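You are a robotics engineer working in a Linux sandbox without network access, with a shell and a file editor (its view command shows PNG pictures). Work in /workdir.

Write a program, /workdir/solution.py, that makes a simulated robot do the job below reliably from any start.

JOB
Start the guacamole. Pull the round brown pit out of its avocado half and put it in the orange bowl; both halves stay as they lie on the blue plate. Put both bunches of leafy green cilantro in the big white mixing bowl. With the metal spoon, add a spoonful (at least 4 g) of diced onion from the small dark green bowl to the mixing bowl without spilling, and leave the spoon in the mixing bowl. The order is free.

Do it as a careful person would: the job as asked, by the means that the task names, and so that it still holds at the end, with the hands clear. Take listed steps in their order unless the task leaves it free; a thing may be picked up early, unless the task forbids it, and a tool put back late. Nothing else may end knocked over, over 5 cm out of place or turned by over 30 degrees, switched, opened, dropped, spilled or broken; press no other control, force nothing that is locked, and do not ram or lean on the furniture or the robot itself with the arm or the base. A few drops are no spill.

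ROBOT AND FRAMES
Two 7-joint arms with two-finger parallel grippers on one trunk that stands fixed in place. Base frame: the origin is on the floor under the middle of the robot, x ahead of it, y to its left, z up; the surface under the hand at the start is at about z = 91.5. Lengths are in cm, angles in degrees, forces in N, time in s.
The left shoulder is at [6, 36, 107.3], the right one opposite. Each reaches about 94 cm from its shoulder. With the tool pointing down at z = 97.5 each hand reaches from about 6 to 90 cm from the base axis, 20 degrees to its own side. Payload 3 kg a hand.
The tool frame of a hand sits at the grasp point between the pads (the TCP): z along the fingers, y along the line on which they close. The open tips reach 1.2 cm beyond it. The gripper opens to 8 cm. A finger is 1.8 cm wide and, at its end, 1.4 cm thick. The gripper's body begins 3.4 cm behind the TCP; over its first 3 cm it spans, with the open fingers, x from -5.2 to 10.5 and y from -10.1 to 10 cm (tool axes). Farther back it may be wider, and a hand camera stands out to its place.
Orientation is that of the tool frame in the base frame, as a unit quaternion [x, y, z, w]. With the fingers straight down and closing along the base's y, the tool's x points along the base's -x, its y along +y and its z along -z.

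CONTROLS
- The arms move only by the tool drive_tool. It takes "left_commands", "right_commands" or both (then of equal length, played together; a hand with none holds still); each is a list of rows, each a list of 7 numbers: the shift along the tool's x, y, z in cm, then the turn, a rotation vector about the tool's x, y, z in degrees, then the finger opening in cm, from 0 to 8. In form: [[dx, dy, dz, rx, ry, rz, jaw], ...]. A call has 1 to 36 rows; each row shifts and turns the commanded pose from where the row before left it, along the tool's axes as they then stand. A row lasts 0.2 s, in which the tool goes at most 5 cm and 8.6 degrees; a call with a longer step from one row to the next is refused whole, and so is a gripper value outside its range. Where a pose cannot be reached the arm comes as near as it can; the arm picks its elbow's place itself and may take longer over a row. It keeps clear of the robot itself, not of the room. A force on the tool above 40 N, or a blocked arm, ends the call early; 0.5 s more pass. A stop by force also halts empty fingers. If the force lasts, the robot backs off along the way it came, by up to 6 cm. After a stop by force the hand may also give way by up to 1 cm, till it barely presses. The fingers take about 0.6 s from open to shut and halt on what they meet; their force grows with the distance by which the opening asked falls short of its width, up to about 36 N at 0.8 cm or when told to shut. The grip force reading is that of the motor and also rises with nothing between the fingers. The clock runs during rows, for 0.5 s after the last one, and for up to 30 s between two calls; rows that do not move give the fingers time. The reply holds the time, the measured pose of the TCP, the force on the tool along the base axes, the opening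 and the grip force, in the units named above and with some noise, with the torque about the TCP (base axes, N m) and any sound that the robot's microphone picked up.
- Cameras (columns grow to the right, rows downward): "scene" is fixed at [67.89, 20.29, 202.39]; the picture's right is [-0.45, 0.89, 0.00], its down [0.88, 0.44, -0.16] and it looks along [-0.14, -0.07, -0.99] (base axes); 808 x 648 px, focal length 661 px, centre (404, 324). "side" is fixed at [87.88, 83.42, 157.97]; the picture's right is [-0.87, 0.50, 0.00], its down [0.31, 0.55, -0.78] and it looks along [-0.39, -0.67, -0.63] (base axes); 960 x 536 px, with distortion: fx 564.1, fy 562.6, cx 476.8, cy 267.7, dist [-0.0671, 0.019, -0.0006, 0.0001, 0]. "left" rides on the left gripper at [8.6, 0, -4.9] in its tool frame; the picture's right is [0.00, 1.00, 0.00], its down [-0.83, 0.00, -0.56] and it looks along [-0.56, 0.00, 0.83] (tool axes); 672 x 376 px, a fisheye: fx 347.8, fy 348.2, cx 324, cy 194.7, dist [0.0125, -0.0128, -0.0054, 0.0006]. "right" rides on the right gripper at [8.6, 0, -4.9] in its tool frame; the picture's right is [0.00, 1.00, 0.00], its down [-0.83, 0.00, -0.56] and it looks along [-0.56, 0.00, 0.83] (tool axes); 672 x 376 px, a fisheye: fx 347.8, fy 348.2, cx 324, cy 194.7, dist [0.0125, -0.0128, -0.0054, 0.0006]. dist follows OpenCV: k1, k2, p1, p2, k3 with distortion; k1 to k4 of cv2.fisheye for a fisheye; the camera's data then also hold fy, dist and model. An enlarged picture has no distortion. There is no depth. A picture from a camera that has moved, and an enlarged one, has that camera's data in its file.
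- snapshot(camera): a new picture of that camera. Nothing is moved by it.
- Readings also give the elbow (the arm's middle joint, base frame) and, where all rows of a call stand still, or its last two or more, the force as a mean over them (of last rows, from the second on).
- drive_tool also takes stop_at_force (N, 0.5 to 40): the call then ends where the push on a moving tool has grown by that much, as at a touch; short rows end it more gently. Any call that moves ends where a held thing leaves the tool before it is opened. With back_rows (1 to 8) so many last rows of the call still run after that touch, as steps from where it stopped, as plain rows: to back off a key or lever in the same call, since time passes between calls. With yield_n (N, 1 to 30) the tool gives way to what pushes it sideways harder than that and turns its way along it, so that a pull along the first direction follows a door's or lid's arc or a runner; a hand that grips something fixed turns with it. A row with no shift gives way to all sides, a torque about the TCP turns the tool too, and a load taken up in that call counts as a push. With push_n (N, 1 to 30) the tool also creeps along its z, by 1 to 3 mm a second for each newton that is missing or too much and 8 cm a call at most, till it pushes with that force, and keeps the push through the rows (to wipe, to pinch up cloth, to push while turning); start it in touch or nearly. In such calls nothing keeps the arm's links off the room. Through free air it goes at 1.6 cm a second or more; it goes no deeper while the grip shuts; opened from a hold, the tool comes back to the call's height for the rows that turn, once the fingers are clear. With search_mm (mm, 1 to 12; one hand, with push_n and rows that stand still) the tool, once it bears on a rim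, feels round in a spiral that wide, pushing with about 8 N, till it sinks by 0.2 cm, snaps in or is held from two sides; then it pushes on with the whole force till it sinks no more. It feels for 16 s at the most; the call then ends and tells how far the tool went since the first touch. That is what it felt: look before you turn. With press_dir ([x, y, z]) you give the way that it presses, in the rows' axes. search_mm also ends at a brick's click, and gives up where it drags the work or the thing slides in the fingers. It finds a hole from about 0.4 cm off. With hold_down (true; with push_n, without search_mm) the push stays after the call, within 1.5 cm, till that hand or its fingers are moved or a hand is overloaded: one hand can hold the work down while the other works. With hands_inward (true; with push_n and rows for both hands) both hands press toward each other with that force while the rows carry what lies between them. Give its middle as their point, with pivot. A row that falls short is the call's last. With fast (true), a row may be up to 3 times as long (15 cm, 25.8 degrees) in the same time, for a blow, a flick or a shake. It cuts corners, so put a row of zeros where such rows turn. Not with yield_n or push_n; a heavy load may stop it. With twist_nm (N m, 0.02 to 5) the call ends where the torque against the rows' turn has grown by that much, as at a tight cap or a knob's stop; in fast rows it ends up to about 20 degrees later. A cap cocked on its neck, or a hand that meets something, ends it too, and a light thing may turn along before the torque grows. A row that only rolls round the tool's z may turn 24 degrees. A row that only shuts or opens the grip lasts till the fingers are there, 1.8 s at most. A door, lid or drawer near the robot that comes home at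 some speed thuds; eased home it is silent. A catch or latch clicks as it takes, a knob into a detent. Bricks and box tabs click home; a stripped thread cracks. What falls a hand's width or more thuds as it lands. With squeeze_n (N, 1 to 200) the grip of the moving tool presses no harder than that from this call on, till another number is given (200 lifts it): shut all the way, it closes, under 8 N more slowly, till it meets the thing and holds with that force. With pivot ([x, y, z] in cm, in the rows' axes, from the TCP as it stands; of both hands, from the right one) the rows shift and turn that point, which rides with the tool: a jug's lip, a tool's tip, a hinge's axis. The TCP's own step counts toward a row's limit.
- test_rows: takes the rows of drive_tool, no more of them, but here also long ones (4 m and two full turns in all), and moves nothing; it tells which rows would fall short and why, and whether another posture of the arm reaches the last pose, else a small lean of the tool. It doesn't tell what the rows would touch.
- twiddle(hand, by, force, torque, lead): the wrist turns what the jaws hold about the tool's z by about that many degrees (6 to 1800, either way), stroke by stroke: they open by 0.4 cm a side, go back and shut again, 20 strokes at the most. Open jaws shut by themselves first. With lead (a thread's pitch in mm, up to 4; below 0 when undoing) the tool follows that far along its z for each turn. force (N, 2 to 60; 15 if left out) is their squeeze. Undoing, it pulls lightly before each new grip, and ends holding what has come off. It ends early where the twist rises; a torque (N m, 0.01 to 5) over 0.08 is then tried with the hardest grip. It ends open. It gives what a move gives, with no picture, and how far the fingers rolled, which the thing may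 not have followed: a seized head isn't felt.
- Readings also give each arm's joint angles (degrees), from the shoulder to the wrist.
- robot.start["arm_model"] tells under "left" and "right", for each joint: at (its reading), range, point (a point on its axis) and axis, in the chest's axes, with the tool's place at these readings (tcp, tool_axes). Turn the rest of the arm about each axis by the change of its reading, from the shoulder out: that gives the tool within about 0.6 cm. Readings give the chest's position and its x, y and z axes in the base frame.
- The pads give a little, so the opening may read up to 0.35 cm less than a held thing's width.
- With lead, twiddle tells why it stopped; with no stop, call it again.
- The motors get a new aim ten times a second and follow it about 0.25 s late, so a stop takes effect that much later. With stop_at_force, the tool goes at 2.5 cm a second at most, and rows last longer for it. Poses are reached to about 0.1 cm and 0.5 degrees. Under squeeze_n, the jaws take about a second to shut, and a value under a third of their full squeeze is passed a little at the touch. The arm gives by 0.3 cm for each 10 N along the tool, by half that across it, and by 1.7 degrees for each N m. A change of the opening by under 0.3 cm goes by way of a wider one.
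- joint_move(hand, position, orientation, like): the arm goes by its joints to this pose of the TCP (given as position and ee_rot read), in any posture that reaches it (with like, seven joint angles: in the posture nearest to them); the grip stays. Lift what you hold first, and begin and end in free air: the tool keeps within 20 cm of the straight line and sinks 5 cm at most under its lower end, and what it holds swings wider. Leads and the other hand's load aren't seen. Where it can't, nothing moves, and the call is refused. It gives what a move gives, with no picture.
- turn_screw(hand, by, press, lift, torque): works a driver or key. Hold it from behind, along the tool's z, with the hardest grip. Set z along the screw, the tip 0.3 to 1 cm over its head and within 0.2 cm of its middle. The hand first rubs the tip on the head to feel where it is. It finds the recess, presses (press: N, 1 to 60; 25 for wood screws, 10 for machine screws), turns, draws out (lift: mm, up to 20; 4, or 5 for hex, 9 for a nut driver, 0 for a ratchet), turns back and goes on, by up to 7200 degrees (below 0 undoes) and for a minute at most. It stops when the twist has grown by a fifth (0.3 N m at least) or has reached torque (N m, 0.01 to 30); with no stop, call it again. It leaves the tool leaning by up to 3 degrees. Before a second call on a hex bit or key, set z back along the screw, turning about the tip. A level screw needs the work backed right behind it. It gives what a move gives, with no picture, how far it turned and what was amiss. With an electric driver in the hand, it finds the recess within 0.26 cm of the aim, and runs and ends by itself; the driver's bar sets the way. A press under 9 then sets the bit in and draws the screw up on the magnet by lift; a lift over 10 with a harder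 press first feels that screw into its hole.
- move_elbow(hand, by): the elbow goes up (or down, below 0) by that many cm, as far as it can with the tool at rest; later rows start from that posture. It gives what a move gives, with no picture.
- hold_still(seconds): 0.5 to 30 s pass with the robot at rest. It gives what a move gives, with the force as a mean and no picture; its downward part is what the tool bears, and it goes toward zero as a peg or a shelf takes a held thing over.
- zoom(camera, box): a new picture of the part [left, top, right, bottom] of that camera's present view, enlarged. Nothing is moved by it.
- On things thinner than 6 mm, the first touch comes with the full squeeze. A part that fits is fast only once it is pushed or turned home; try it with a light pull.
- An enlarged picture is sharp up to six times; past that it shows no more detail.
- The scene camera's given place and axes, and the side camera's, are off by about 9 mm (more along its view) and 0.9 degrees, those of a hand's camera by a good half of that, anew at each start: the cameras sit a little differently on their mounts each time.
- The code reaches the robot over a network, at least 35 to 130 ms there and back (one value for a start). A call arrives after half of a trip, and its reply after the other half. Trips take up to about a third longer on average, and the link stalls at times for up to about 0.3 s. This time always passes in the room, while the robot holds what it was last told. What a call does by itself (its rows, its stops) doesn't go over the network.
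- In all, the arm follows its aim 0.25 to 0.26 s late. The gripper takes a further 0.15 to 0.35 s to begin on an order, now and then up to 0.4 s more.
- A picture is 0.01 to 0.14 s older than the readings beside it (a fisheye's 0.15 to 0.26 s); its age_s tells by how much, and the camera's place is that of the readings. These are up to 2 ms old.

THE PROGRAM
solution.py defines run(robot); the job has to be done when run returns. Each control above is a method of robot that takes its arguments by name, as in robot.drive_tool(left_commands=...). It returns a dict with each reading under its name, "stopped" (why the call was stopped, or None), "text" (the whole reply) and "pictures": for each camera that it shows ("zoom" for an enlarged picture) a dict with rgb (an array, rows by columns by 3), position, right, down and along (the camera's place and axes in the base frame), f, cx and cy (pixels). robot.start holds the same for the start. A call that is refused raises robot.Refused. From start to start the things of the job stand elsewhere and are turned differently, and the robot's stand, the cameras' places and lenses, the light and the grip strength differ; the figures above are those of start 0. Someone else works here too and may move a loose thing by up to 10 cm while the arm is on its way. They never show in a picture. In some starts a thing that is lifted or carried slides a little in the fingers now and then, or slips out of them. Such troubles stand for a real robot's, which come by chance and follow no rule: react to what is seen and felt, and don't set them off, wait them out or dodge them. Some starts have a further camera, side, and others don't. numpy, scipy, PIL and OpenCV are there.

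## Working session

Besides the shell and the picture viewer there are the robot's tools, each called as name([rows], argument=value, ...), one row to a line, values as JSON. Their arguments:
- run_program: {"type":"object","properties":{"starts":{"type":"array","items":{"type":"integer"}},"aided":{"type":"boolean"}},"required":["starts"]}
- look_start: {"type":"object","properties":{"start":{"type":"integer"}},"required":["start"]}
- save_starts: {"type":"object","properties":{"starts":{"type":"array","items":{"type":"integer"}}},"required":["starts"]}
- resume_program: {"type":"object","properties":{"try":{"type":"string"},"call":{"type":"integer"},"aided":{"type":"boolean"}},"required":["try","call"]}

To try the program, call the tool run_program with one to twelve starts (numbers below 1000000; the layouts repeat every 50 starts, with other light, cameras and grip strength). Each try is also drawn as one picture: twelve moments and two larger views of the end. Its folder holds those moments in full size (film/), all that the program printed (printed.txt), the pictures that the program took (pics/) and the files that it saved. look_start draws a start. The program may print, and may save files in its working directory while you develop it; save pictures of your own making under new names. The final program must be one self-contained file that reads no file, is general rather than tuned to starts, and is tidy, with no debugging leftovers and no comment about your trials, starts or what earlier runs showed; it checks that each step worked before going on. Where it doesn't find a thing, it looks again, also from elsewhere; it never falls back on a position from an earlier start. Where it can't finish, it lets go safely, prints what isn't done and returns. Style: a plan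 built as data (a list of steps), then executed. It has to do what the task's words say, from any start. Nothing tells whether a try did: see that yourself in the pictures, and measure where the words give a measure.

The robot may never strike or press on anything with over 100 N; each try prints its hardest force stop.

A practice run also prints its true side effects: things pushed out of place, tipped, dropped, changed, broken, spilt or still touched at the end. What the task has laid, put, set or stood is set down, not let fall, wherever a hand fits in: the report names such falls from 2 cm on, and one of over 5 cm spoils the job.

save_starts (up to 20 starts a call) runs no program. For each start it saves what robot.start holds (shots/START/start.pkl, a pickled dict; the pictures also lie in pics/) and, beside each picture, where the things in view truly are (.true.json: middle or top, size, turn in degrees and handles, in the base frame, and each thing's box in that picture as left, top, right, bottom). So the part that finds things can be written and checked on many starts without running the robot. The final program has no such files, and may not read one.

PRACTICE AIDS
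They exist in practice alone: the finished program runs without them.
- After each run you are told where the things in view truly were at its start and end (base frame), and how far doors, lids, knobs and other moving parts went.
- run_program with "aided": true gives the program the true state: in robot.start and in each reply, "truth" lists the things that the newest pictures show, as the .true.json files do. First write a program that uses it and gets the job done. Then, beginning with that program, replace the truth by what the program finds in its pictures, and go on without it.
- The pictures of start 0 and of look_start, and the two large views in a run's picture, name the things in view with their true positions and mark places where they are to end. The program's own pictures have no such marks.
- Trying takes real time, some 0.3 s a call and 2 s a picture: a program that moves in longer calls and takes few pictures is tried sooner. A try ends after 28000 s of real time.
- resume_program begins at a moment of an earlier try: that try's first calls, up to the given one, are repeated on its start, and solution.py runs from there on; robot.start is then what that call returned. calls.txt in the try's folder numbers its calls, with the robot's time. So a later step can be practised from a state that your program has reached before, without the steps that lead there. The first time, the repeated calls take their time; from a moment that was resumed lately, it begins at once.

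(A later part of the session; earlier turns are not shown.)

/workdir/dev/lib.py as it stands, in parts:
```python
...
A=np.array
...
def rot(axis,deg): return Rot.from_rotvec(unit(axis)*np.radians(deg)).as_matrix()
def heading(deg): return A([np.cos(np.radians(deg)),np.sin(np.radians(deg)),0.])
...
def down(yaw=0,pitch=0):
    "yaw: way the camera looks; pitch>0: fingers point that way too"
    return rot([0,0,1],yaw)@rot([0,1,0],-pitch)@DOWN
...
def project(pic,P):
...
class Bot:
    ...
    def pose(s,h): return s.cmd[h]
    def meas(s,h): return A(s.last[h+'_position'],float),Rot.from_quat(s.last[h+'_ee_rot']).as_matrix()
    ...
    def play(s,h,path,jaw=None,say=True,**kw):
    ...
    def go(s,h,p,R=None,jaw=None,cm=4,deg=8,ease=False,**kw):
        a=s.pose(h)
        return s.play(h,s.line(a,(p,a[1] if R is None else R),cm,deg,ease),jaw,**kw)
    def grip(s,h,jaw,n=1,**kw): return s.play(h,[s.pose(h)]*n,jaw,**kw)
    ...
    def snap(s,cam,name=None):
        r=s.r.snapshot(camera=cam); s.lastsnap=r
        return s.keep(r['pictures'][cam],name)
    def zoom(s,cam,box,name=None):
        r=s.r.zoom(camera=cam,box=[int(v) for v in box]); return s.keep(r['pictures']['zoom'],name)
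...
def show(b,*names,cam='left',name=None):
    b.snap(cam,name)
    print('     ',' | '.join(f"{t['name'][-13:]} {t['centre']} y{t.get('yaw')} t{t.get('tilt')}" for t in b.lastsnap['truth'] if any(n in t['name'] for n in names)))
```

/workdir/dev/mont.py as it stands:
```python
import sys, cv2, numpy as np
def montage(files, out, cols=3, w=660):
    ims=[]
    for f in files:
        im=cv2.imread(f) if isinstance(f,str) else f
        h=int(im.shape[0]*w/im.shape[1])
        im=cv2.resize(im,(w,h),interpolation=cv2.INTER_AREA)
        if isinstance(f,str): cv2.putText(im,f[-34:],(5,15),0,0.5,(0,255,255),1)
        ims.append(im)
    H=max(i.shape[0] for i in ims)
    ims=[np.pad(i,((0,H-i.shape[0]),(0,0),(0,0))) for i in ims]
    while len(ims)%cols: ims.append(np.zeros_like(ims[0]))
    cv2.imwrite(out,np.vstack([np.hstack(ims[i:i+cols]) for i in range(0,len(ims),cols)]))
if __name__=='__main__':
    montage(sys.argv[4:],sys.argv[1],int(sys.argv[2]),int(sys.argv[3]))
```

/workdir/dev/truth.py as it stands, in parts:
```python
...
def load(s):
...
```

run_program(starts=[0], aided=true)

```text
start 0: the program ran to its end; ended at 71 s after 47 calls; force stops 0; side effects: none; picture: runs/015_start0/film.png
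truly, at the start (base frame, cm): avocado pit middle [77.0, 40.2, 95.3], turned 180.0 degrees; serving bowl middle [53.5, 45.7, 94.3], turned 121.0 degrees; cilantro bunch middle [69.8, -21.5, 96.7], turned 180.0 degrees; mixing bowl middle [77.0, 19.5, 96.3], turned 180.0 degrees; cilantro bunch middle [69.1, -27.1, 97.3], turned 180.0 degrees; spoon middle [42.7, 15.9, 92.4], turned -93.0 degrees; onion prep bowl middle [59.5, 17.0, 94.0], turned 180.0 degrees; cutting board middle [72.3, -19.0, 92.5], turned -179.0 degrees; lime half middle [65.4, -32.8, 94.8], turned -140.0 degrees; red onion middle [82.5, -14.7, 96.8], turned -160.0 degrees; lime half middle [71.8, -33.4, 94.8], turned 180.0 degrees; pepper shaker middle [83.6, -25.3, 98.0], turned -95.0 degrees; salt shaker middle [80.6, -31.2, 98.0], turned -95.0 degrees
truly, at the end (base frame, cm): avocado pit middle [77.0, 40.2, 95.3], turned 180.0 degrees; serving bowl middle [53.5, 45.7, 94.3], turned 121.0 degrees; cilantro bunch middle [72.6, 22.1, 100.2], turned -159.0 degrees; mixing bowl middle [77.0, 19.1, 96.3], turned -180.0 degrees; cilantro bunch middle [69.5, -27.3, 97.3], turned 173.0 degrees; spoon middle [42.7, 15.9, 92.4], turned -93.0 degrees; onion prep bowl middle [59.5, 17.0, 94.0], turned 180.0 degrees; red onion middle [82.5, -14.7, 96.8], turned -160.0 degrees; kettle switch middle [90.7, 3.8, 95.3], turned to 0.0 degrees (shut 0.0, open 14.0); cutting board middle [72.3, -19.0, 92.5], turned -179.0 degrees; kettle lid middle [101.7, 3.5, 111.0], turned to -0.0 degrees (shut 0.0, open 82.0); electric kettle middle [99.9, 0.4, 102.5], turned -120.0 degrees; pepper shaker middle [83.6, -25.3, 98.0], turned -95.0 degrees; red tub lid middle [95.0, 21.5, 92.0], turned -172.0 degrees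; unpitted avocado flesh middle [75.8, 40.0, 93.6], turned -172.0 degrees; avocado skin middle [75.8, 40.0, 93.5], turned -172.0 degrees
truly, parts that move: kettle switch turns from 0 (shut) to 14 (open) degrees: 0 at the start, 0 to 0 on the way, 0 at the end; kettle lid turns from 0 (shut) to 82 (open) degrees: -0 at the start, -0 to -0 on the way, -0 at the end
 8.01 g 0.0  
      ilantro bunch [73.3, 19.5, 100.1] y-146.0 t34 | mixing bowl [77.0, 19.5, 96.3] y180.0 t0 | ilantro bunch [69.1, -27.1, 97.3] y-180.0 t0
      ilantro bunch [73.3, 19.5, 100.1] y-146.0 t34 | mixing bowl [77.0, 19.5, 96.3] y180.0 t0 | ilantro bunch [69.1, -27.1, 97.3] y-180.0 t0
t46.6 right at [ 68.57 -26.62  99.46] err [0.07 0.18 3.46] 0.4deg F [-0.2, -0.5, 0.8] T [-0.08, 0.01, -0.03] w 8.01 g 0.3  stopped in row 18 (right hand): the force on the tool changed by as much as was asked; the commanded pose now lies on the row's line, as far along as the tool got
      ilantro bunch [73.3, 19.5, 100.1] y-146.0 t34 | mixing bowl [77.0, 19.5, 96.3] y180.0 t0 | ilantro bunch [69.1, -27.1, 97.3] y-180.0 t0
t53.2 right at [ 68.49 -26.72  99.82] err [-0.08 -0.1   0.16] 0.4deg F [-0.3, 0.0, 3.5] T [-0.13, 0.02, 0.04] w 3.01 g 4.9  
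      ilantro bunch [73.3, 19.5, 100.1] y-146.0 t34 | mixing bowl [77.0, 19.5, 96.3] y180.0 t0 | ilantro bunch [69.4, -27.1, 97.3] y174.0 t0
t54.6 right at [ 68.49 -26.72 101.59] err [-0.01  0.08 -8.41] 0.4deg F [-0.3, -0.4, 1.5] T [0.01, 0.04, -0.01] w 2.78 g 0.1  stopped in row 3 (right hand): the held thing left the tool; the commanded pose is now the measured one
      ilantro bunch [73.3, 19.5, 100.1] y-146.0 t34 | mixing bowl [77.0, 19.5, 96.3] y180.0 t0 | ilantro bunch [69.5, -27.3, 97.3] y173.0 t0
t59.1 right at [ 75.78  14.68 111.75] err [ 0.09  0.01 -0.25] 0.5deg F [0.2, 0.4, -0.4] T [-0.01, 0.0, -0.01] w 0.01 g 10.3 [26.1, 53.7, 23.1, 41.3, -20.4, 59.7, -175.9] 
      ilantro bunch [73.3, 19.5, 100.1] y-146.0 t34 | mixing bowl [77.0, 19.5, 96.3] y180.0 t0 | ilantro bunch [69.5, -27.3, 97.3] y173.0 t0
t65.2 right at [75.88 14.72 99.61] err [0.19 0.05 1.61] 0.6deg F [0.9, -0.5, -0.4] T [0.0, -0.03, 0.01] w 0.01 g 10.8  stopped in row 27 (right hand): the force on the tool changed by as much as was asked; the commanded pose now lies on the row's line, as far along as the tool got
      ilantro bunch [74.1, 19.9, 99.8] y-145.0 t31 | mixing bowl [77.0, 19.5, 96.3] y180.0 t0 | ilantro bunch [69.5, -27.3, 97.3] y173.0 t0
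t67.0 right at [ 75.88  14.8  100.06] err [0.   0.08 0.45] 0.4deg F [0.9, 0.7, 5.4] T [-0.02, 0.12, 0.0] w 7.95 g 0.1  
      ilantro bunch [72.8, 22.2, 100.2] y-159.0 t34 | mixing bowl [77.0, 19.1, 96.3] y-179.0 t0 | ilantro bunch [69.5, -27.3, 97.3] y173.0 t0
      ilantro bunch [72.6, 22.1, 100.2] y-159.0 t34 | mixing bowl [77.0, 19.1, 96.3] y-180.0 t0 | ilantro bunch [69.5, -27.3, 97.3] y173.0 t0
```

```bash
cd /workdir; head -16 runs/015_start0/printed.txt | cut -c1-220; python3 dev/mont.py /tmp/m.png 2 700 runs/015_start0/{at0,ups0,in0,outs0,at1,up1}.png
```

```text
t15.1 right at [ 68.52 -19.09  97.78] err [0.02 0.01 1.78] 0.1deg F [-0.1, -0.6, -0.2] T [0.0, -0.01, 0.04] w 7.99 g 0.0  stopped in row 22 (right hand): the force on the tool changed by as much as was asked; the command
      ilantro bunch [69.8, -21.3, 96.7] y179.0 t0 | mixing bowl [77.0, 19.5, 96.3] y180.0 t0 | ilantro bunch [69.1, -27.1, 97.3] y-180.0 t0
t21.6 right at [ 68.5  -19.06  97.97] err [-0.02  0.03 -0.01] 0.0deg F [-0.3, -1.1, 0.3] T [-0.02, -0.01, -0.03] w 4.81 g 4.6  stopped in row 1 (right hand): the held thing left the tool; the commanded pose is now the me
      ilantro bunch [69.9, -20.0, 96.7] y175.0 t0 | mixing bowl [77.0, 19.5, 96.3] y180.0 t0 | ilantro bunch [69.1, -27.1, 97.3] y-180.0 t0
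t24.3 right at [ 68.51 -19.14 109.98] err [ 0.01 -0.04 -0.02] 0.1deg F [-0.2, 0.0, -0.2] T [0.02, 0.03, -0.02] w 4.8 g 4.0  
      ilantro bunch [69.9, -20.0, 108.7] y174.0 t0 | mixing bowl [77.0, 19.5, 96.3] y180.0 t0 | ilantro bunch [69.1, -27.1, 97.3] y-180.0 t0
t28.4 right at [ 71.98  19.32 111.99] err [-0.02 -0.08 -0.01] 0.5deg F [-0.1, -0.4, -0.5] T [-0.03, 0.04, -0.03] w 4.8 g 3.8 [32.0, 51.5, 18.1, 44.1, -17.9, 57.9, -172.6] 
      ilantro bunch [73.5, 19.4, 110.5] y-147.0 t7 | mixing bowl [77.0, 19.5, 96.3] y180.0 t0 | ilantro bunch [69.1, -27.1, 97.3] y-180.0 t0
t33.5 right at [ 71.98  19.43 101.95] err [-0.02  0.03  3.95] 0.4deg F [0.0, -0.2, -0.4] T [-0.02, -0.02, 0.03] w 4.78 g 3.1  stopped in row 22 (right hand): the force on the tool changed by as much as was asked; the com
      ilantro bunch [73.4, 19.3, 100.4] y-147.0 t33 | mixing bowl [77.0, 19.5, 96.3] y180.0 t0 | ilantro bunch [69.1, -27.1, 97.3] y-180.0 t0
t34.9 right at [ 71.98  19.44 102.  ] err [0.   0.01 0.05] 0.6deg F [0.1, 0.0, -1.0] T [0.01, 0.0, -0.02] w 8.01 g 0.0  
      ilantro bunch [73.3, 19.5, 100.1] y-146.0 t34 | mixing bowl [77.0, 19.5, 96.3] y180.0 t0 | ilantro bunch [69.1, -27.1, 97.3] y-180.0 t0
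      ilantro bunch [73.3, 19.5, 100.1] y-146.0 t34 | mixing bowl [77.0, 19.5, 96.3] y180.0 t0 | ilantro bunch [69.1, -27.1, 97.3] y-180.0 t0
t46.6 right at [ 68.57 -26.62  99.46] err [0.07 0.18 3.46] 0.4deg F [-0.2, -0.5, 0.8] T [-0.08, 0.01, -0.03] w 8.01 g 0.3  stopped in row 18 (right hand): the force on the tool changed by as much as was asked; the comman
      ilantro bunch [73.3, 19.5, 100.1] y-146.0 t34 | mixing bowl [77.0, 19.5, 96.3] y180.0 t0 | ilantro bunch [69.1, -27.1, 97.3] y-180.0 t0
t53.2 right at [ 68.49 -26.72  99.82] err [-0.08 -0.1   0.16] 0.4deg F [-0.3, 0.0, 3.5] T [-0.13, 0.02, 0.04] w 3.01 g 4.9  
```

View /tmp/m.png

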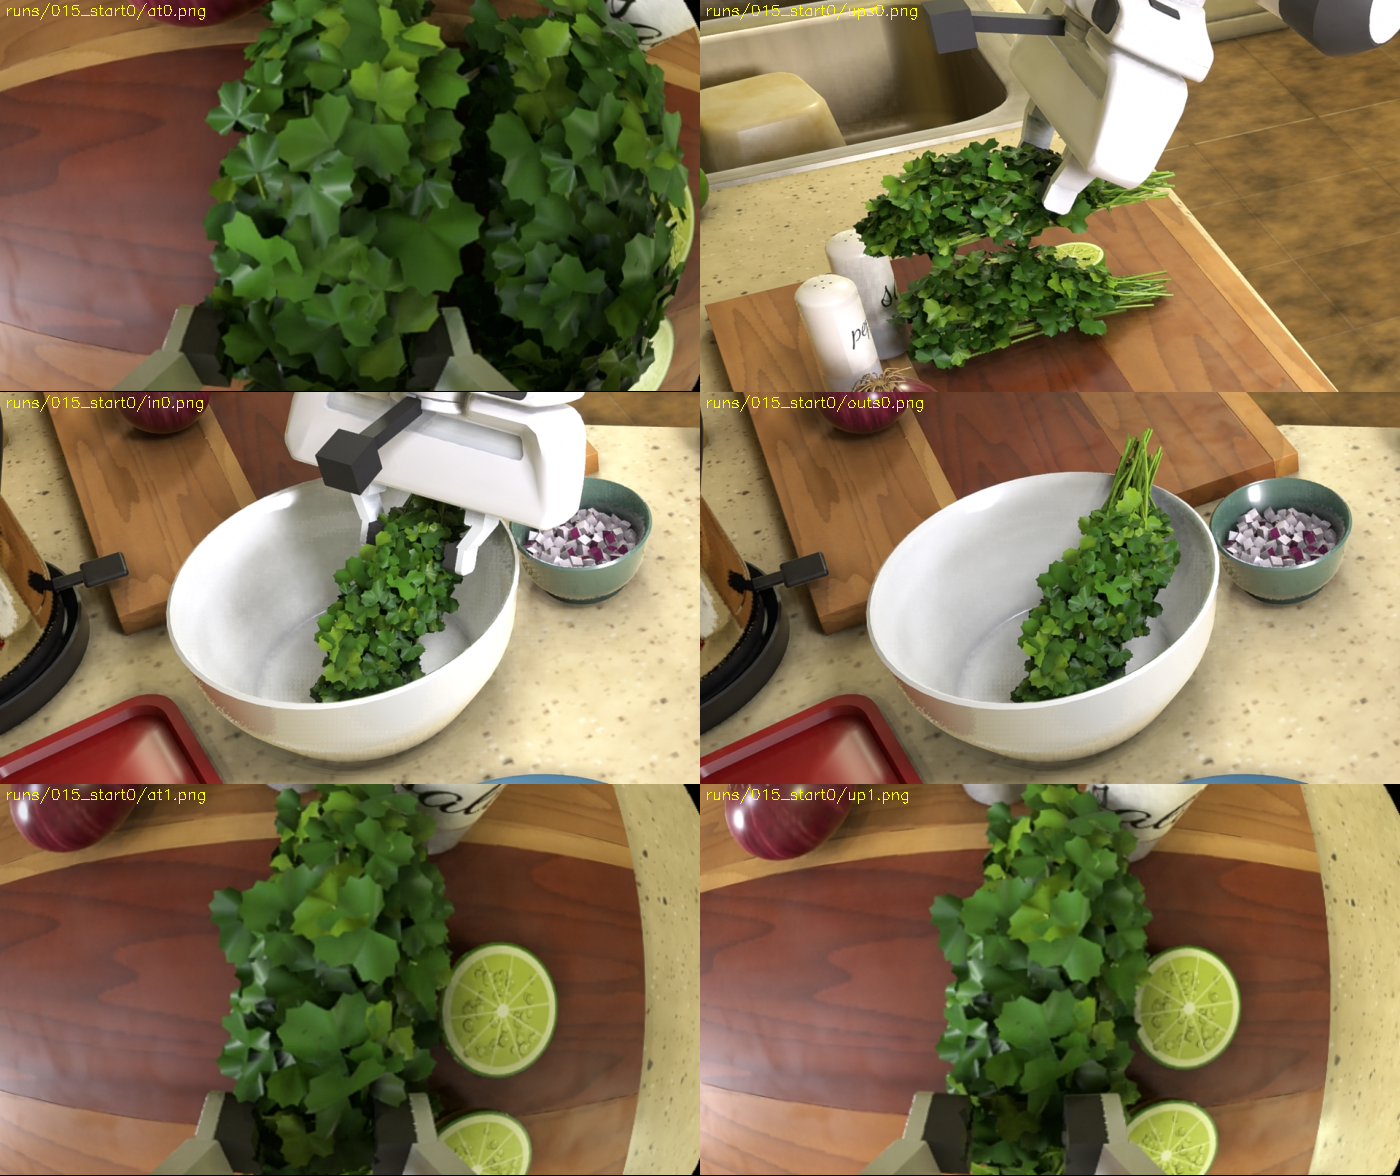

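```bash
cd /workdir; cat runs/015_start0/calls.txt | cut -c1-110 | sed -n 20,34p; cat > solution.py <<'E'
import sys, os, time
sys.path.insert(0,'/workdir/dev')
from lib import *
def run(robot):
    b=Bot(robot); S=robot.start
    side=pickle.load(open('/workdir/shots/0/start.pkl','rb'))['pictures']['side']; mix=A([77,19.5,0])
    def zs(P,name,r=45):
        u=project(side,P)[0]; b.zoom('side',[u[0]-r,u[1]-r*.56,u[0]+r,u[1]+r*.56],name)
    def see(n=None): show(b,'cilantro',cam='scene',name=n)
    for pitch in (35,15,0):
      R=down(180,-pitch)
      for x in (66,68.5,71):
        if pitch==0 and x>67: continue
        b.go('right',[x,-26.8,104],R,say=False)
        b.go('right',[x,-26.8,95.5],cm=.4,stop_at_force=3,say=False); p=b.pose('right')[0]
        b.go('right',p-[0,0,.25],say=False); r=robot.hold_still(seconds=1)
        print(pitch,x,p[2],r['right_mean force'],r['right_wrist_torque'])
        if x==68.5: zs([68,-27,99],f's{pitch}',70)
        b.go('right',[x,-26.8,104],R,say=False)
      see()
E
```

```text
20 34.9 s drive_tool
21 35.0 s snapshot
22 37.2 s drive_tool
23 39.4 s drive_tool
24 39.5 s snapshot
25 39.6 s zoom
26 42.4 s drive_tool
27 46.6 s drive_tool
28 46.7 s snapshot
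29 48.2 s drive_tool
30 53.2 s drive_tool
31 53.3 s snapshot
32 53.4 s snapshot
33 54.6 s drive_tool
34 54.6 s snapshot
```

resume_program(try="runs/015_start0", call=26, aided=true)

```text
start 0: the program ran to its end; ended at 104 s after 40 calls; force stops 0; side effects: none; picture: runs/016_start0/film.png
truly, at the start (base frame, cm): avocado pit middle [77.0, 40.2, 95.3], turned 180.0 degrees; serving bowl middle [53.5, 45.7, 94.3], turned 121.0 degrees; cilantro bunch middle [69.8, -21.5, 96.7], turned 180.0 degrees; mixing bowl middle [77.0, 19.5, 96.3], turned 180.0 degrees; cilantro bunch middle [69.1, -27.1, 97.3], turned 180.0 degrees; spoon middle [42.7, 15.9, 92.4], turned -93.0 degrees; onion prep bowl middle [59.5, 17.0, 94.0], turned 180.0 degrees; cutting board middle [72.3, -19.0, 92.5], turned -179.0 degrees; lime half middle [65.4, -32.8, 94.8], turned -140.0 degrees; red onion middle [82.5, -14.7, 96.8], turned -160.0 degrees; lime half middle [71.8, -33.4, 94.8], turned 180.0 degrees; pepper shaker middle [83.6, -25.3, 98.0], turned -95.0 degrees; salt shaker middle [80.6, -31.2, 98.0], turned -95.0 degrees
truly, at the end (base frame, cm): avocado pit middle [77.0, 40.2, 95.3], turned 180.0 degrees; serving bowl middle [53.5, 45.7, 94.3], turned 121.0 degrees; cilantro bunch middle [73.2, 19.6, 100.1], turned -146.0 degrees; mixing bowl middle [77.0, 19.5, 96.3], turned 180.0 degrees; cilantro bunch middle [69.2, -27.0, 97.3], turned 179.0 degrees; spoon middle [42.7, 15.9, 92.4], turned -93.0 degrees; onion prep bowl middle [59.5, 17.0, 94.0], turned 180.0 degrees; lime half middle [65.2, -32.9, 94.8], turned -140.0 degrees; lime half middle [72.6, -34.1, 94.8], turned 180.0 degrees; cutting board middle [72.3, -19.0,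 92.5], turned -179.0 degrees; salt shaker middle [80.6, -31.2, 98.0], turned -95.0 degrees; pepper shaker middle [83.6, -25.3, 98.0], turned -95.0 degrees; red onion middle [82.5, -14.7, 96.8], turned -160.0 degrees; honey bottle middle [97.0, -22.2, 98.1], turned 55.0 degrees; lid middle [97.0, -22.2, 92.5], turned 55.0 degrees; lid middle [100.4, -43.2, 108.0], turned -92.0 degrees
truly, parts that move: kettle switch turns from 0 (shut) to 14 (open) degrees: 0 at the start, 0 to 0 on the way, 0 at the end; kettle lid turns from 0 (shut) to 82 (open) degrees: -0 at the start, -0 to -0 on the way, -0 at the end
35 66 97.69 [0.41, 0.6, 2.83] [-0.17, -0.02, 0.01]
35 68.5 96.62 [-0.16, -0.09, 2.24] [0.0, 0.01, -0.01]
35 71 97.99 [-0.12, 0.29, 2.09] [0.03, 0.05, -0.01]
      ilantro bunch [73.2, 19.6, 100.1] y-146.0 t35 | ilantro bunch [69.2, -26.9, 97.3] y179.0 t0
15 66 97.6 [0.55, 0.19, 4.08] [-0.19, 0.04, -0.01]
15 68.5 96.76 [0.12, 0.31, 2.12] [0.02, 0.01, -0.03]
15 71 97.44 [0.18, 0.12, 2.19] [-0.02, 0.08, 0.0]
      ilantro bunch [73.2, 19.6, 100.1] y-146.0 t35 | ilantro bunch [69.2, -27.0, 97.3] y179.0 t0
0 66 97.42 [-0.55, 0.49, 3.1] [-0.18, 0.01, 0.0]
      ilantro bunch [73.2, 19.6, 100.1] y-146.0 t35 | ilantro bunch [69.2, -27.0, 97.3] y179.0 t0
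```

```bash
cd /workdir; python3 dev/mont.py /tmp/m.png 3 520 runs/004_start0/{on_topz,sp_topz,sp_oblz}.png; python3 - <<'E'
import pickle
S=pickle.load(open('/workdir/shots/0/start.pkl','rb'))
import pprint; pprint.pprint(S['arm_model'],width=200,compact=True)
E
```

```text
{'left': {'at': [8.98, -27.66, 7.12, 110.4, 3.32, 97.06, 15.67],
          'axis': [[0.0, 0.0, -1.0], [0.156, 0.9878, 0.0], [0.4585, -0.0724, -0.8857], [0.2632, 0.963, 0.0575], [-0.9554, 0.2685, -0.123], [0.2706, 0.9627, 0.0], [-0.0001, 0.0, 1.0]],
          'point': [[6.0, 36.0, 0.0], [6.0, 36.0, 0.0], [-8.49, 38.29, 27.99], [-1.49, 36.15, 31.79], [34.1, 25.65, 44.69], [34.1, 25.65, 44.69], [42.57, 23.27, 33.99]],
          'range': [[-164.0, 164.0], [-99.0, 99.0], [-164.0, 164.0], [6.0, 174.0], [-164.0, 164.0], [-33.0, 179.0], [-209.0, 119.0]],
          'slides': [False, False, False, False, False, False, False],
          'tcp': [42.57, 23.27, 23.99],
          'tool_axes': [[-1.0, 0.0005, -0.0001], [0.0005, 1.0, 0.0], [0.0001, 0.0, -1.0]]},
 'right': {'at': [21.87, -3.3, 5.36, 98.75, 0.31, 84.53, 27.22],
           'axis': [[0.0, 0.0, 1.0], [-0.3726, 0.928, 0.0], [-0.0534, -0.0214, 0.9983], [-0.4575, 0.8892, -0.0054], [0.8854, 0.4549, -0.0953], [-0.457, 0.8895, 0.0], [0.0, -0.0001, -1.0]],
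           'point': [[6.0, -36.0, 0.0], [6.0, -36.0, 0.0], [4.31, -36.68, 31.55], [11.64, -32.91, 32.02], [46.31, -15.04, 36.57], [46.31, -15.04, 36.57], [54.14, -11.02, 25.87]],
           'range': [[-164.0, 164.0], [-99.0, 99.0], [-164.0, 164.0], [6.0, 174.0], [-164.0, 164.0], [-33.0, 179.0], [-209.0, 119.0]],
           'slides': [False, False, False, False, False, False, False],
           'tcp': [54.14, -11.02, 15.87],
           'tool_axes': [[-1.0, 0.0004, 0.0], [0.0004, 1.0, -0.0001], [0.0, -0.0001, -1.0]]}}
```

View /tmp/m.png

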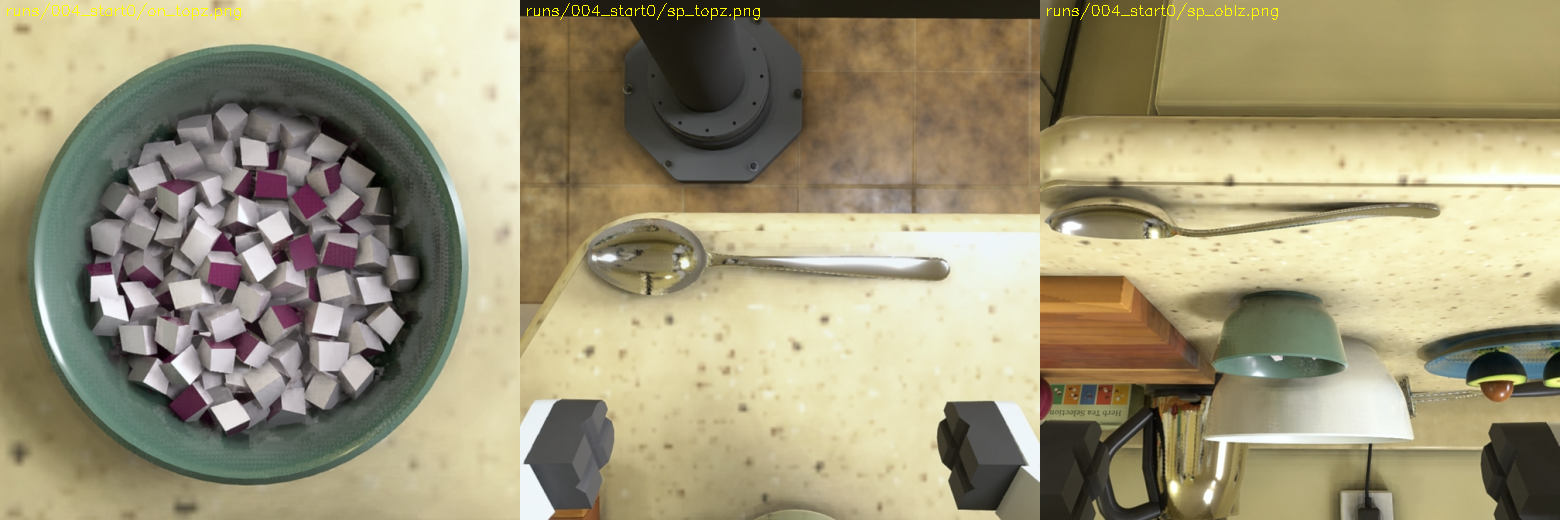

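```bash
cd /workdir; cat > dev/sp.py <<'E'
from lib import *
from scipy.interpolate import PchipInterpolator
def frame(psi,theta,roll=0):
    "spoon axes: x toward the tip, theta>0 tip down"
    return rot([0,0,1],psi)@rot([0,1,0],theta)@rot([1,0,0],roll)
class Held:
    def __init__(s,tip,F,p,R): s.d=F.T@(p-tip); s.R=F.T@R
    def at(s,tip,F): return A(tip,float)+F@s.d,F@s.R
def curve(W,n):
    W=A(W,float); k=np.r_[0,np.cumsum(np.linalg.norm(np.diff(W,axis=0)*[1,1,.1],axis=1))]
    return PchipInterpolator(k,W)(np.linspace(0,k[-1],n+1)[1:])
E
cat > solution.py <<'E'
import sys, os, time
sys.path.insert(0,'/workdir/dev')
from sp import *
def run(robot):
    b=Bot(robot); S=robot.start; h='left'
    side=S['pictures']['side']; mix=A([77,19.5,91.5]); on=A([59.5,17,91.5])
    def zs(P,name,r=45):
        u=project(side,P)[0]; b.zoom('side',[u[0]-r,u[1]-r*.56,u[0]+r,u[1]+r*.56],name)
    def see(n=None): show(b,'spoon','onion prep',cam='scene',name=n)
    b.q=True
    b.go('right',[40,-40,125],down(0),say=False)
    c=A([42.7,15.9,91.5]); psi=-93; e=heading(psi)
    R=down(psi+180,-35); g=c-3*e+[0,0,1.6]
    b.go(h,g+[0,0,15],down(psi+180,0),jaw=3)
    b.go(h,g+[0,0,6],R); b.snap(h,'pre')
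    b.go(h,g,cm=.5,stop_at_force=3); b.snap(h,'at')
    b.grip(h,0); see(); b.snap(h,'grip')
    H=Held(c+9.4*e+[0,0,1.3],frame(psi,0),*b.meas(h))
    print(H.d,H.R.tolist())
    b.go(h,g+[0,0,20],cm=2); see(); b.snap(h,'up')
    b.go(h,[50,15,117],down(psi+180,0))
    b.go(h,[50,15,117],down(-30,0),say=False)
    psi=38; e=heading(psi)
    b.go(h,[50,15,117],down(psi+180,0))
    def P(r,z,t): return H.at(on+e*r+[0,0,z],frame(psi,t))
    b.go(h,*P(-2,8,62)); see(); b.snap(h,'w0'); zs(on+[0,0,6],'s0',80)
    W=[(-2,5.5,62),(-1.2,2.2,62),(.3,1.3,52),(2,1.4,37),(3.3,2.2,25),(3.9,3.4,15),(4,5,5),(3.5,7,0)]
    b.go(h,*P(*W[0]),say=False); b.q=False
    C=curve(W,42)
    for i in range(7):
        b.play(h,[P(*w) for w in C[6*i:6*i+6]],stop_at_force=8); print(C[6*i+5].round(1)); see(); b.snap(h,f'w{i+1}'); zs(on+[0,0,6],f's{i+1}',80)
E
```

```text
(no output)
```

run_program(starts=[0], aided=true)

```text
start 0: the program ran to its end; ended at 40 s after 48 calls; force stops 0; side effects: spilled 16 ml or g; spoon is still touched; something was spilt; picture: runs/017_start0/film.png
truly, at the start (base frame, cm): avocado pit middle [77.0, 40.2, 95.3], turned 180.0 degrees; serving bowl middle [53.5, 45.7, 94.3], turned 121.0 degrees; cilantro bunch middle [69.8, -21.5, 96.7], turned 180.0 degrees; mixing bowl middle [77.0, 19.5, 96.3], turned 180.0 degrees; cilantro bunch middle [69.1, -27.1, 97.3], turned 180.0 degrees; spoon middle [42.7, 15.9, 92.4], turned -93.0 degrees; onion prep bowl middle [59.5, 17.0, 94.0], turned 180.0 degrees; cutting board middle [72.3, -19.0, 92.5], turned -179.0 degrees; lime half middle [65.4, -32.8, 94.8], turned -140.0 degrees; red onion middle [82.5, -14.7, 96.8], turned -160.0 degrees; lime half middle [71.8, -33.4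, 94.8], turned 180.0 degrees; pepper shaker middle [83.6, -25.3, 98.0], turned -95.0 degrees; salt shaker middle [80.6, -31.2, 98.0], turned -95.0 degrees
truly, at the end (base frame, cm): avocado pit middle [77.0, 40.2, 95.3], turned 180.0 degrees; serving bowl middle [53.5, 45.7, 94.3], turned 121.0 degrees; cilantro bunch middle [69.8, -21.5, 96.7], turned 180.0 degrees; mixing bowl middle [77.0, 19.5, 96.3], turned 180.0 degrees; cilantro bunch middle [69.1, -27.1, 97.3], turned 180.0 degrees; spoon middle [55.0, 13.5, 97.9], turned 39.0 degrees; onion prep bowl middle [59.5, 17.0, 94.0], turned 180.0 degrees; cutting board middle [72.3, -19.0, 92.5], turned -179.0 degrees; unpitted avocado flesh middle [75.8, 40.0, 93.6], turned -172.0 degrees; avocado skin middle [75.8, 40.0, 93.5], turned -172.0 degrees; kettle switch middle [90.7, 3.8, 95.3], turned to 0.0 degrees (shut 0.0, open 14.0); cutlery drawer middle [61.7, 41.5, 75.2], slid to 0.0 (shut 0.0, open 36.0); red onion middle [82.5, -14.7, 96.8], turned -160.0 degrees; lime half middle [65.4, -32.8, 94.8], turned -140.0 degrees; blue plate middle [76.0, 44.0, 92.5], turned 180.0 degrees; avocado skin middle [75.9, 48.0, 93.5], turned 12.0 degrees
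truly, parts that move: dishwasher power button slides from 0 (shut) to 2 (open) mm: -0 at the start, -0 to -0 on the way, -0 at the end; dishwasher start button slides from 0 (shut) to 2 (open) mm: -0 at the start, -0 to -0 on the way, -0 at the end; kettle switch turns from 0 (shut) to 14 (open) degrees: 0 at the start, 0 to 0 on the way, 0 at the end; cutlery drawer slides from 0 (shut) to 360 (open) mm: 0 at the start, 0 to 0 on the way, 0 at the end
62152973175], [0.5733212105468242, 0.006204601996263326, -0.8193072027336216]]
t14.0 left at [ 42.95  18.93 112.98] err [ 0.09  0.03 -0.12] 0.4deg F [-0.2, -0.2, -0.4] T [0.05, -0.02, 0.02] w 0.89 g 35.8 [1.2, -30.8, 8.5, 144.0, 42.4, 69.2, 79.2] 
      spoon [42.9, 15.9, 112.3] y-92.0 t0 | ion prep bowl [59.5, 17.0, 94.0] y180.0 t0
t15.8 left at [ 50.06  15.13 117.04] err [0.06 0.13 0.04] 0.3deg F [-0.2, -0.4, -1.5] T [0.03, -0.03, -0.01] w 0.89 g 35.9 [-4.7, -15.2, 26.9, 118.6, 7.1, 74.9, 106.7] 
t22.8 left at [ 50.03  15.05 117.05] err [0.03 0.05 0.05] 0.5deg F [-0.2, 0.8, -0.5] T [0.0, 0.0, 0.0] w 0.88 g 35.8 [19.6, -13.3, 5.2, 118.5, 1.4, 74.8, -117.3] 
t24.4 left at [ 53.71  12.22 110.51] err [ 0.15 -0.07 -0.06] 0.2deg F [-0.3, -0.8, 0.2] T [-0.05, 0.02, -0.01] w 0.88 g 36.0 [17.9, 4.5, 0.4, 107.5, 22.5, 83.9, -128.7] 
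      spoon [54.2, 12.6, 107.4] y39.0 t65 | ion prep bowl [59.5, 17.0, 94.0] y180.0 t0
t27.3 left at [ 53.87  12.58 105.63] err [ 0.01  0.06 -0.03] 0.3deg F [0.1, 1.1, -0.5] T [0.02, -0.03, 0.02] w 0.88 g 36.3  
[-1.6  3.1 62. ]
      spoon [54.3, 13.0, 102.6] y39.0 t65 | ion prep bowl [59.5, 17.0, 94.0] y180.0 t0
t29.4 left at [ 54.23  12.84 103.83] err [ 0.05  0.07 -0.  ] 0.2deg F [0.3, -0.3, 0.4] T [0.03, 0.0, -0.03] w 0.88 g 35.6  
[-0.6  1.6 58.6]
      spoon [54.8, 13.4, 100.8] y39.0 t62 | ion prep bowl [59.5, 17.0, 94.0] y180.0 t0
t31.5 left at [ 53.77  12.42 101.73] err [0.11 0.06 0.01] 0.3deg F [0.1, 0.3, 0.9] T [0.05, -0.05, 0.02] w 0.88 g 36.0  
[ 1.2  1.3 44.6]
      spoon [54.9, 13.4, 99.0] y39.0 t46 | ion prep bowl [59.5, 17.0, 94.0] y180.0 t0
t33.7 left at [53.45 12.16 99.73] err [ 0.05 -0.    0.  ] 0.3deg F [0.5, -0.8, 0.3] T [-0.01, -0.03, -0.02] w 0.88 g 36.3  
[ 2.8  1.7 30.3]
      spoon [55.2, 13.5, 97.5] y39.0 t32 | ion prep bowl [59.5, 17.0, 94.0] y180.0 t0
t35.8 left at [53.39 12.11 98.41] err [ 0.1   0.04 -0.1 ] 0.2deg F [0.0, -0.2, -0.6] T [0.02, 0.04, -0.02] w 0.88 g 36.2  
[ 3.8  3.1 17.1]
      spoon [55.5, 13.7, 96.8] y38.0 t19 | ion prep bowl [59.5, 17.0, 94.0] y180.0 t0
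t37.9 left at [53.13 11.93 97.8 ] err [ 0.15  0.09 -0.04] 0.1deg F [0.7, -0.1, 0.1] T [-0.02, 0.05, -0.01] w 0.88 g 35.7  
[4.  4.9 5.2]
      spoon [55.4, 13.8, 96.7] y38.0 t7 | ion prep bowl [59.5, 17.0, 94.0] y180.0 t0
t40.0 left at [52.61 11.61 98.75] err [ 0.08  0.13 -0.02] 0.3deg F [0.2, -0.7, 0.2] T [0.0, -0.02, 0.02] w 0.88 g 35.6  
[3.5 7.  0. ]
      spoon [55.0, 13.5, 97.9] y39.0 t3 | ion prep bowl [59.5, 17.0, 94.0] y180.0 t0
```

```bash
cd /workdir; head -7 runs/017_start0/printed.txt | cut -c1-220; python3 dev/mont.py /tmp/m.png 3 530 runs/017_start0/{pre,grip,w0,s2,s3,s4,s5,s6,s7,w5,w6,w7}.png
```

```text
t5.2 left at [ 42.89  18.91 108.15] err [0.03 0.01 0.05] 0.4deg F [-0.5, 0.6, 0.1] T [-0.03, 0.02, 0.0] w 2.98 g 0.0 [-6.1, -28.6, 28.2, 142.4, 14.9, 64.1, 99.6] 
t6.8 left at [42.85 19.05 99.14] err [-0.01  0.15  0.04] 0.4deg F [-0.1, -0.9, 0.4] T [0.04, -0.01, -0.03] w 2.98 g 0.0 [3.4, -19.3, 10.9, 154.4, 52.2, 50.5, 64.2] 
t9.9 left at [42.79 18.88 93.07] err [-0.07 -0.02 -0.03] 0.4deg F [-1.3, -0.3, -0.3] T [-0.04, -0.03, -0.06] w 2.98 g 0.1 [5.1, -10.2, 11.5, 155.4, 59.4, 42.5, 55.4] 
t11.2 left at [42.8  18.89 93.07] err [-0.06 -0.01 -0.03] 0.4deg F [0.3, 0.1, -0.9] T [-0.02, -0.03, -0.01] w 0.88 g 35.9 [5.0, -10.0, 11.4, 155.2, 59.2, 43.0, 55.7] 
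      spoon [42.7, 15.9, 92.4] y-92.0 t0 | ion prep bowl [59.5, 17.0, 94.0] y180.0 t0
[-12.3911359   -0.05662156   0.27      ] [[0.8193167676266008, 0.0014891692184221211, 0.5733391811667308], [0.004777428494745516, -0.9999796424373381, -0.004229762152973175], [0.5733212105468242, 0.006204601996263326, -0
t14.0 left at [ 42.95  18.93 112.98] err [ 0.09  0.03 -0.12] 0.4deg F [-0.2, -0.2, -0.4] T [0.05, -0.02, 0.02] w 0.89 g 35.8 [1.2, -30.8, 8.5, 144.0, 42.4, 69.2, 79.2] 
```

View /tmp/m.png

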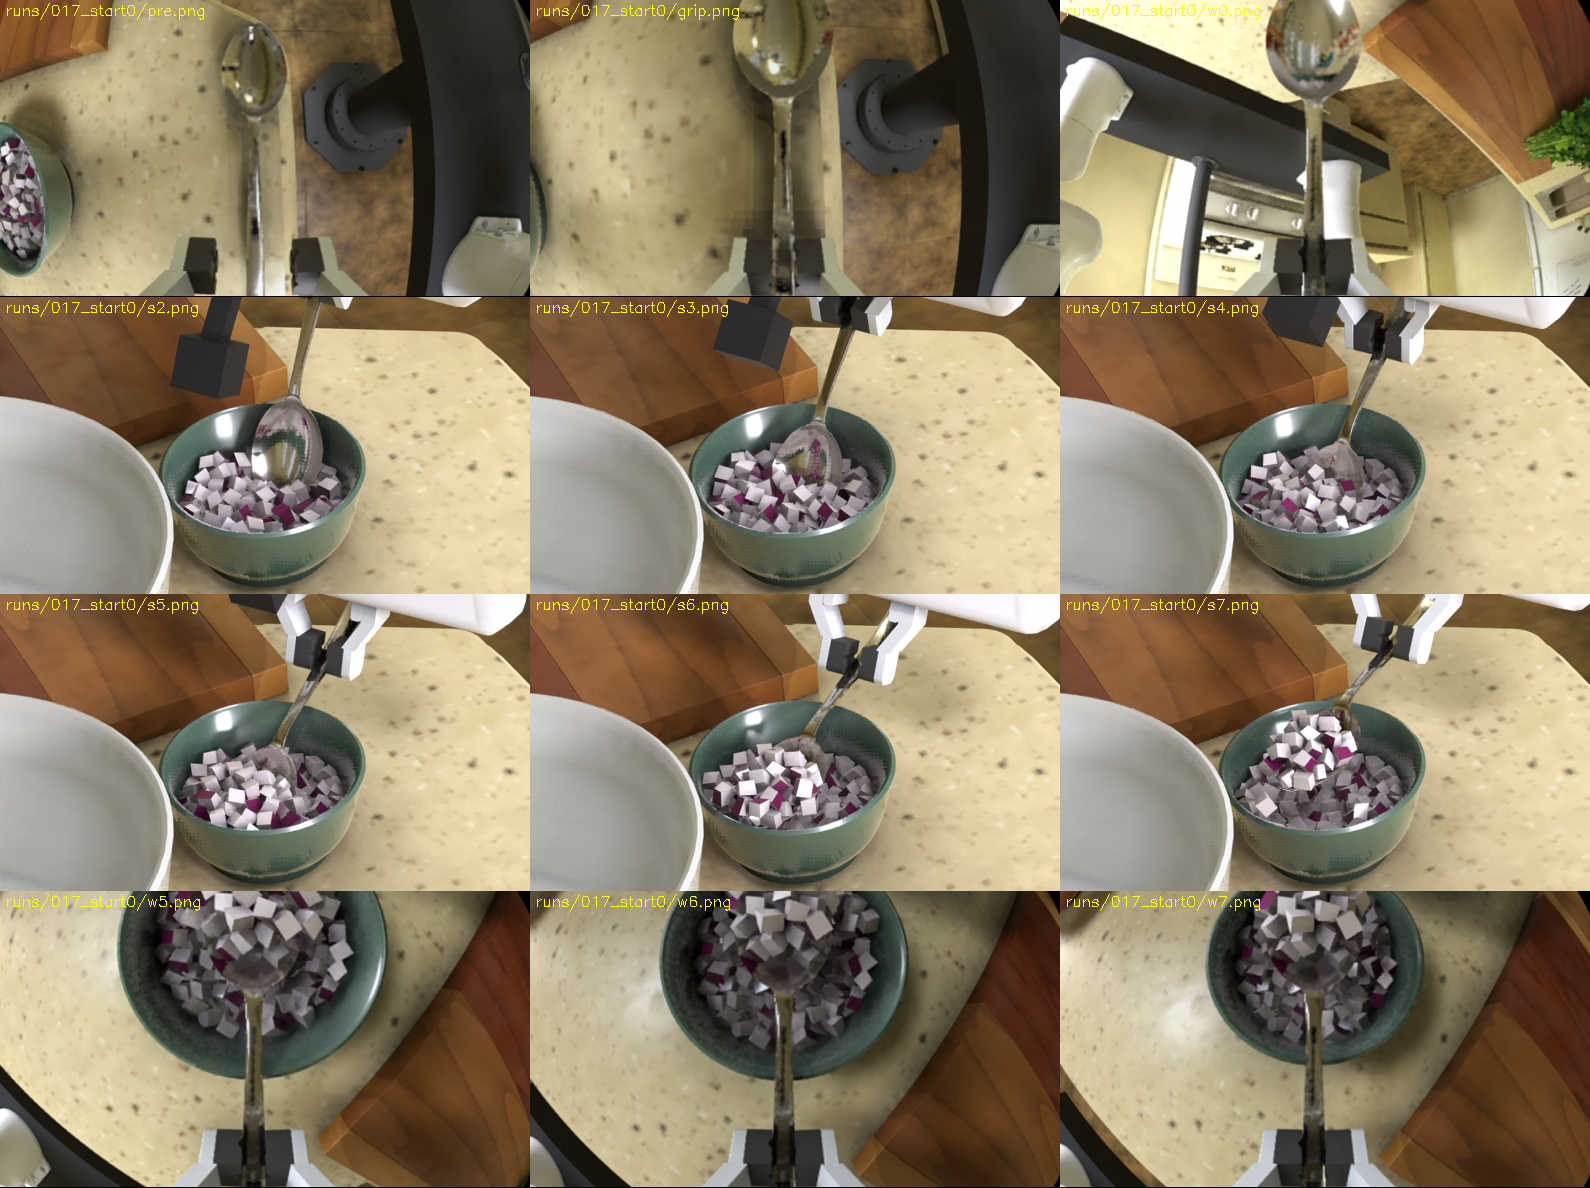

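```bash
cd /workdir; ls runs/017_start0/film runs/017_start0/pics | head -60; python3 - <<'E'
import cv2,glob
f=sorted(glob.glob('/workdir/runs/017_start0/pics/*scene.png'))[-1]
im=cv2.imread(f)[290:470,320:500]; a=cv2.resize(im,(720,720),interpolation=cv2.INTER_CUBIC)
b=cv2.imread('/workdir/runs/017_start0/s7.png'); h,w=b.shape[:2]; b=cv2.resize(b[:,w//5:w*4//5],None,fx=720/h,fy=720/h)
cv2.imwrite('/tmp/m.png',cv2.hconcat([a,b]))
E
```

```text
runs/017_start0/film:
00_0s.png
01_5s.png
02_11s.png
03_14s.png
04_19s.png
05_24s.png
06_29s.png
07_32s.png
08_34s.png
09_36s.png
10_40s.png
11_40s.png

runs/017_start0/pics:
000_left.json
000_left.png
000_right.json
000_right.png
000_scene.json
000_scene.png
000_side.json
000_side.png
005_left.json
005_left.png
007_left.json
007_left.png
010_scene.json
010_scene.png
011_left.json
011_left.png
013_scene.json
013_scene.png
014_left.json
014_left.png
020_scene.json
020_scene.png
021_left.json
021_left.png
022_zoom.json
022_zoom.png
025_scene.json
025_scene.png
026_left.json
026_left.png
027_zoom.json
027_zoom.png
029_scene.json
029_scene.png
030_left.json
030_left.png
031_zoom.json
031_zoom.png
033_scene.json
033_scene.png
034_left.json
034_left.png
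035_zoom.json
035_zoom.png
037_scene.json
```

View /tmp/m.png

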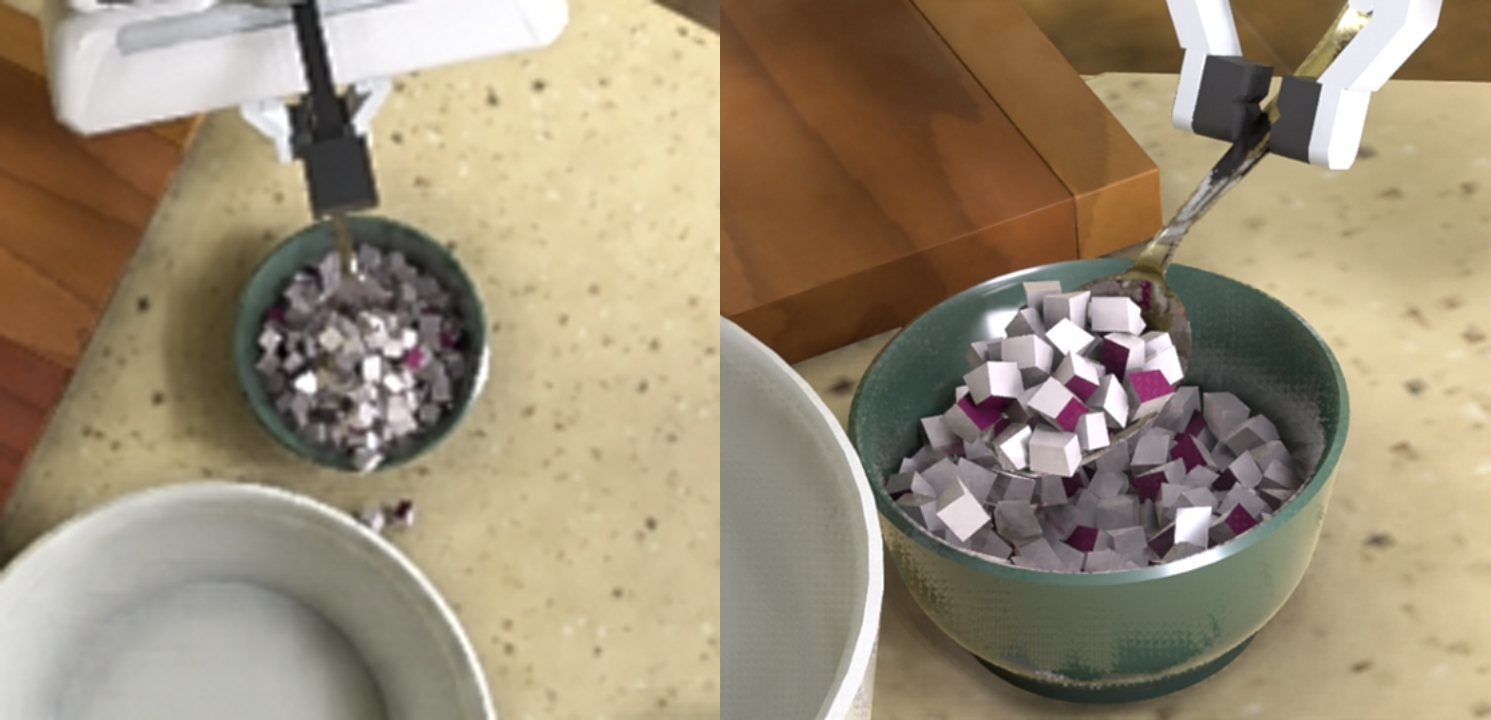

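```bash
cd /workdir; sed -n 15,21p runs/017_start0/calls.txt; cat > solution.py <<'E'
import sys, os, time
sys.path.insert(0,'/workdir/dev')
from sp import *
def run(robot):
    b=Bot(robot); S=robot.start; h='left'; b.jaw[h]=0
    P0=pickle.load(open('/workdir/shots/0/start.pkl','rb'))['pictures']; mix=A([77,19.5,91.5]); on=A([59.5,17,91.5])
    def zs(P,name,r=45,cam='side'):
        u=project(P0[cam],P)[0]; b.zoom(cam,[u[0]-r,u[1]-r*.56,u[0]+r,u[1]+r*.56],name)
    def see(n=None): show(b,'spoon','onion prep',cam='scene',name=n)
    H=Held(A([0,0,0.]),np.eye(3),A([-12.4,0,.27]),down(180,-35))
    psi=38; e=heading(psi)
    def P(r,z,t,roll=0,o=on): return H.at(o+e*r+[0,0,z],frame(psi,t,roll))
    b.go(h,*P(-2,8,60),say=False)
    W=[(-2,5.5,60),(-1.4,2.4,58),(-.2,1.6,47),(1.2,1.8,35),(2.1,2.7,23),(2.3,4,12),(2.3,5.9,-3)]
    b.go(h,*P(*W[0]),say=False)
    b.play(h,[P(*w) for w in curve(W,30)],stop_at_force=8); zs(on+[0,0,6],'s1',70)
    sh=[]
    for t,ro in ((-3,8),(-3,15),(-3,8),(-3,0),(-3,-8),(-3,-15),(-3,-8),(-3,0),(4,0),(11,0),(4,0),(-3,0)): sh.append(P(2.3,5.9,t,ro))
    b.play(h,sh); zs(on+[0,0,6],'s2',70)
    b.go(h,*P(2.3,12.3,-3),cm=1.5,ease=True,say=False); zs(on+[0,0,8],'s3',70)
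    b.go(h,*P(2.5,12.3,-3,o=mix),cm=1.5,ease=True,say=False); zs(mix+[0,0,12],'s4',70); b.snap(h,'w4')
    b.play(h,[P(*w,o=mix) for w in curve([(2.5,12.3,-3),(2,8,18),(1.5,5,31),(1,3.2,42),(0,3,55),(-1,3.5,68)],24)],stop_at_force=8); zs(mix+[0,0,3],'s5',90)
    b.go(h,*P(-1,13,50,o=mix),say=False)
    p,R=P(2,13,0,o=mix); b.go(h,p+heading(psi+90)*7+e*3,R); b.snap(h,'w6'); zs(mix+[0,0,1],'s6',70,'scene'); zs(on,'s7',70,'scene')
    pic=b.snap(h); u=project(pic,mix+[0,0,1])[0]; b.zoom(h,[u[0]-130,u[1]-130,u[0]+130,u[1]+130],'w7')
E
```

```text
15 22.8 s drive_tool
16 24.4 s drive_tool
17 24.4 s snapshot
18 24.5 s snapshot
19 24.6 s zoom
20 25.5 s drive_tool
21 27.3 s drive_tool
```

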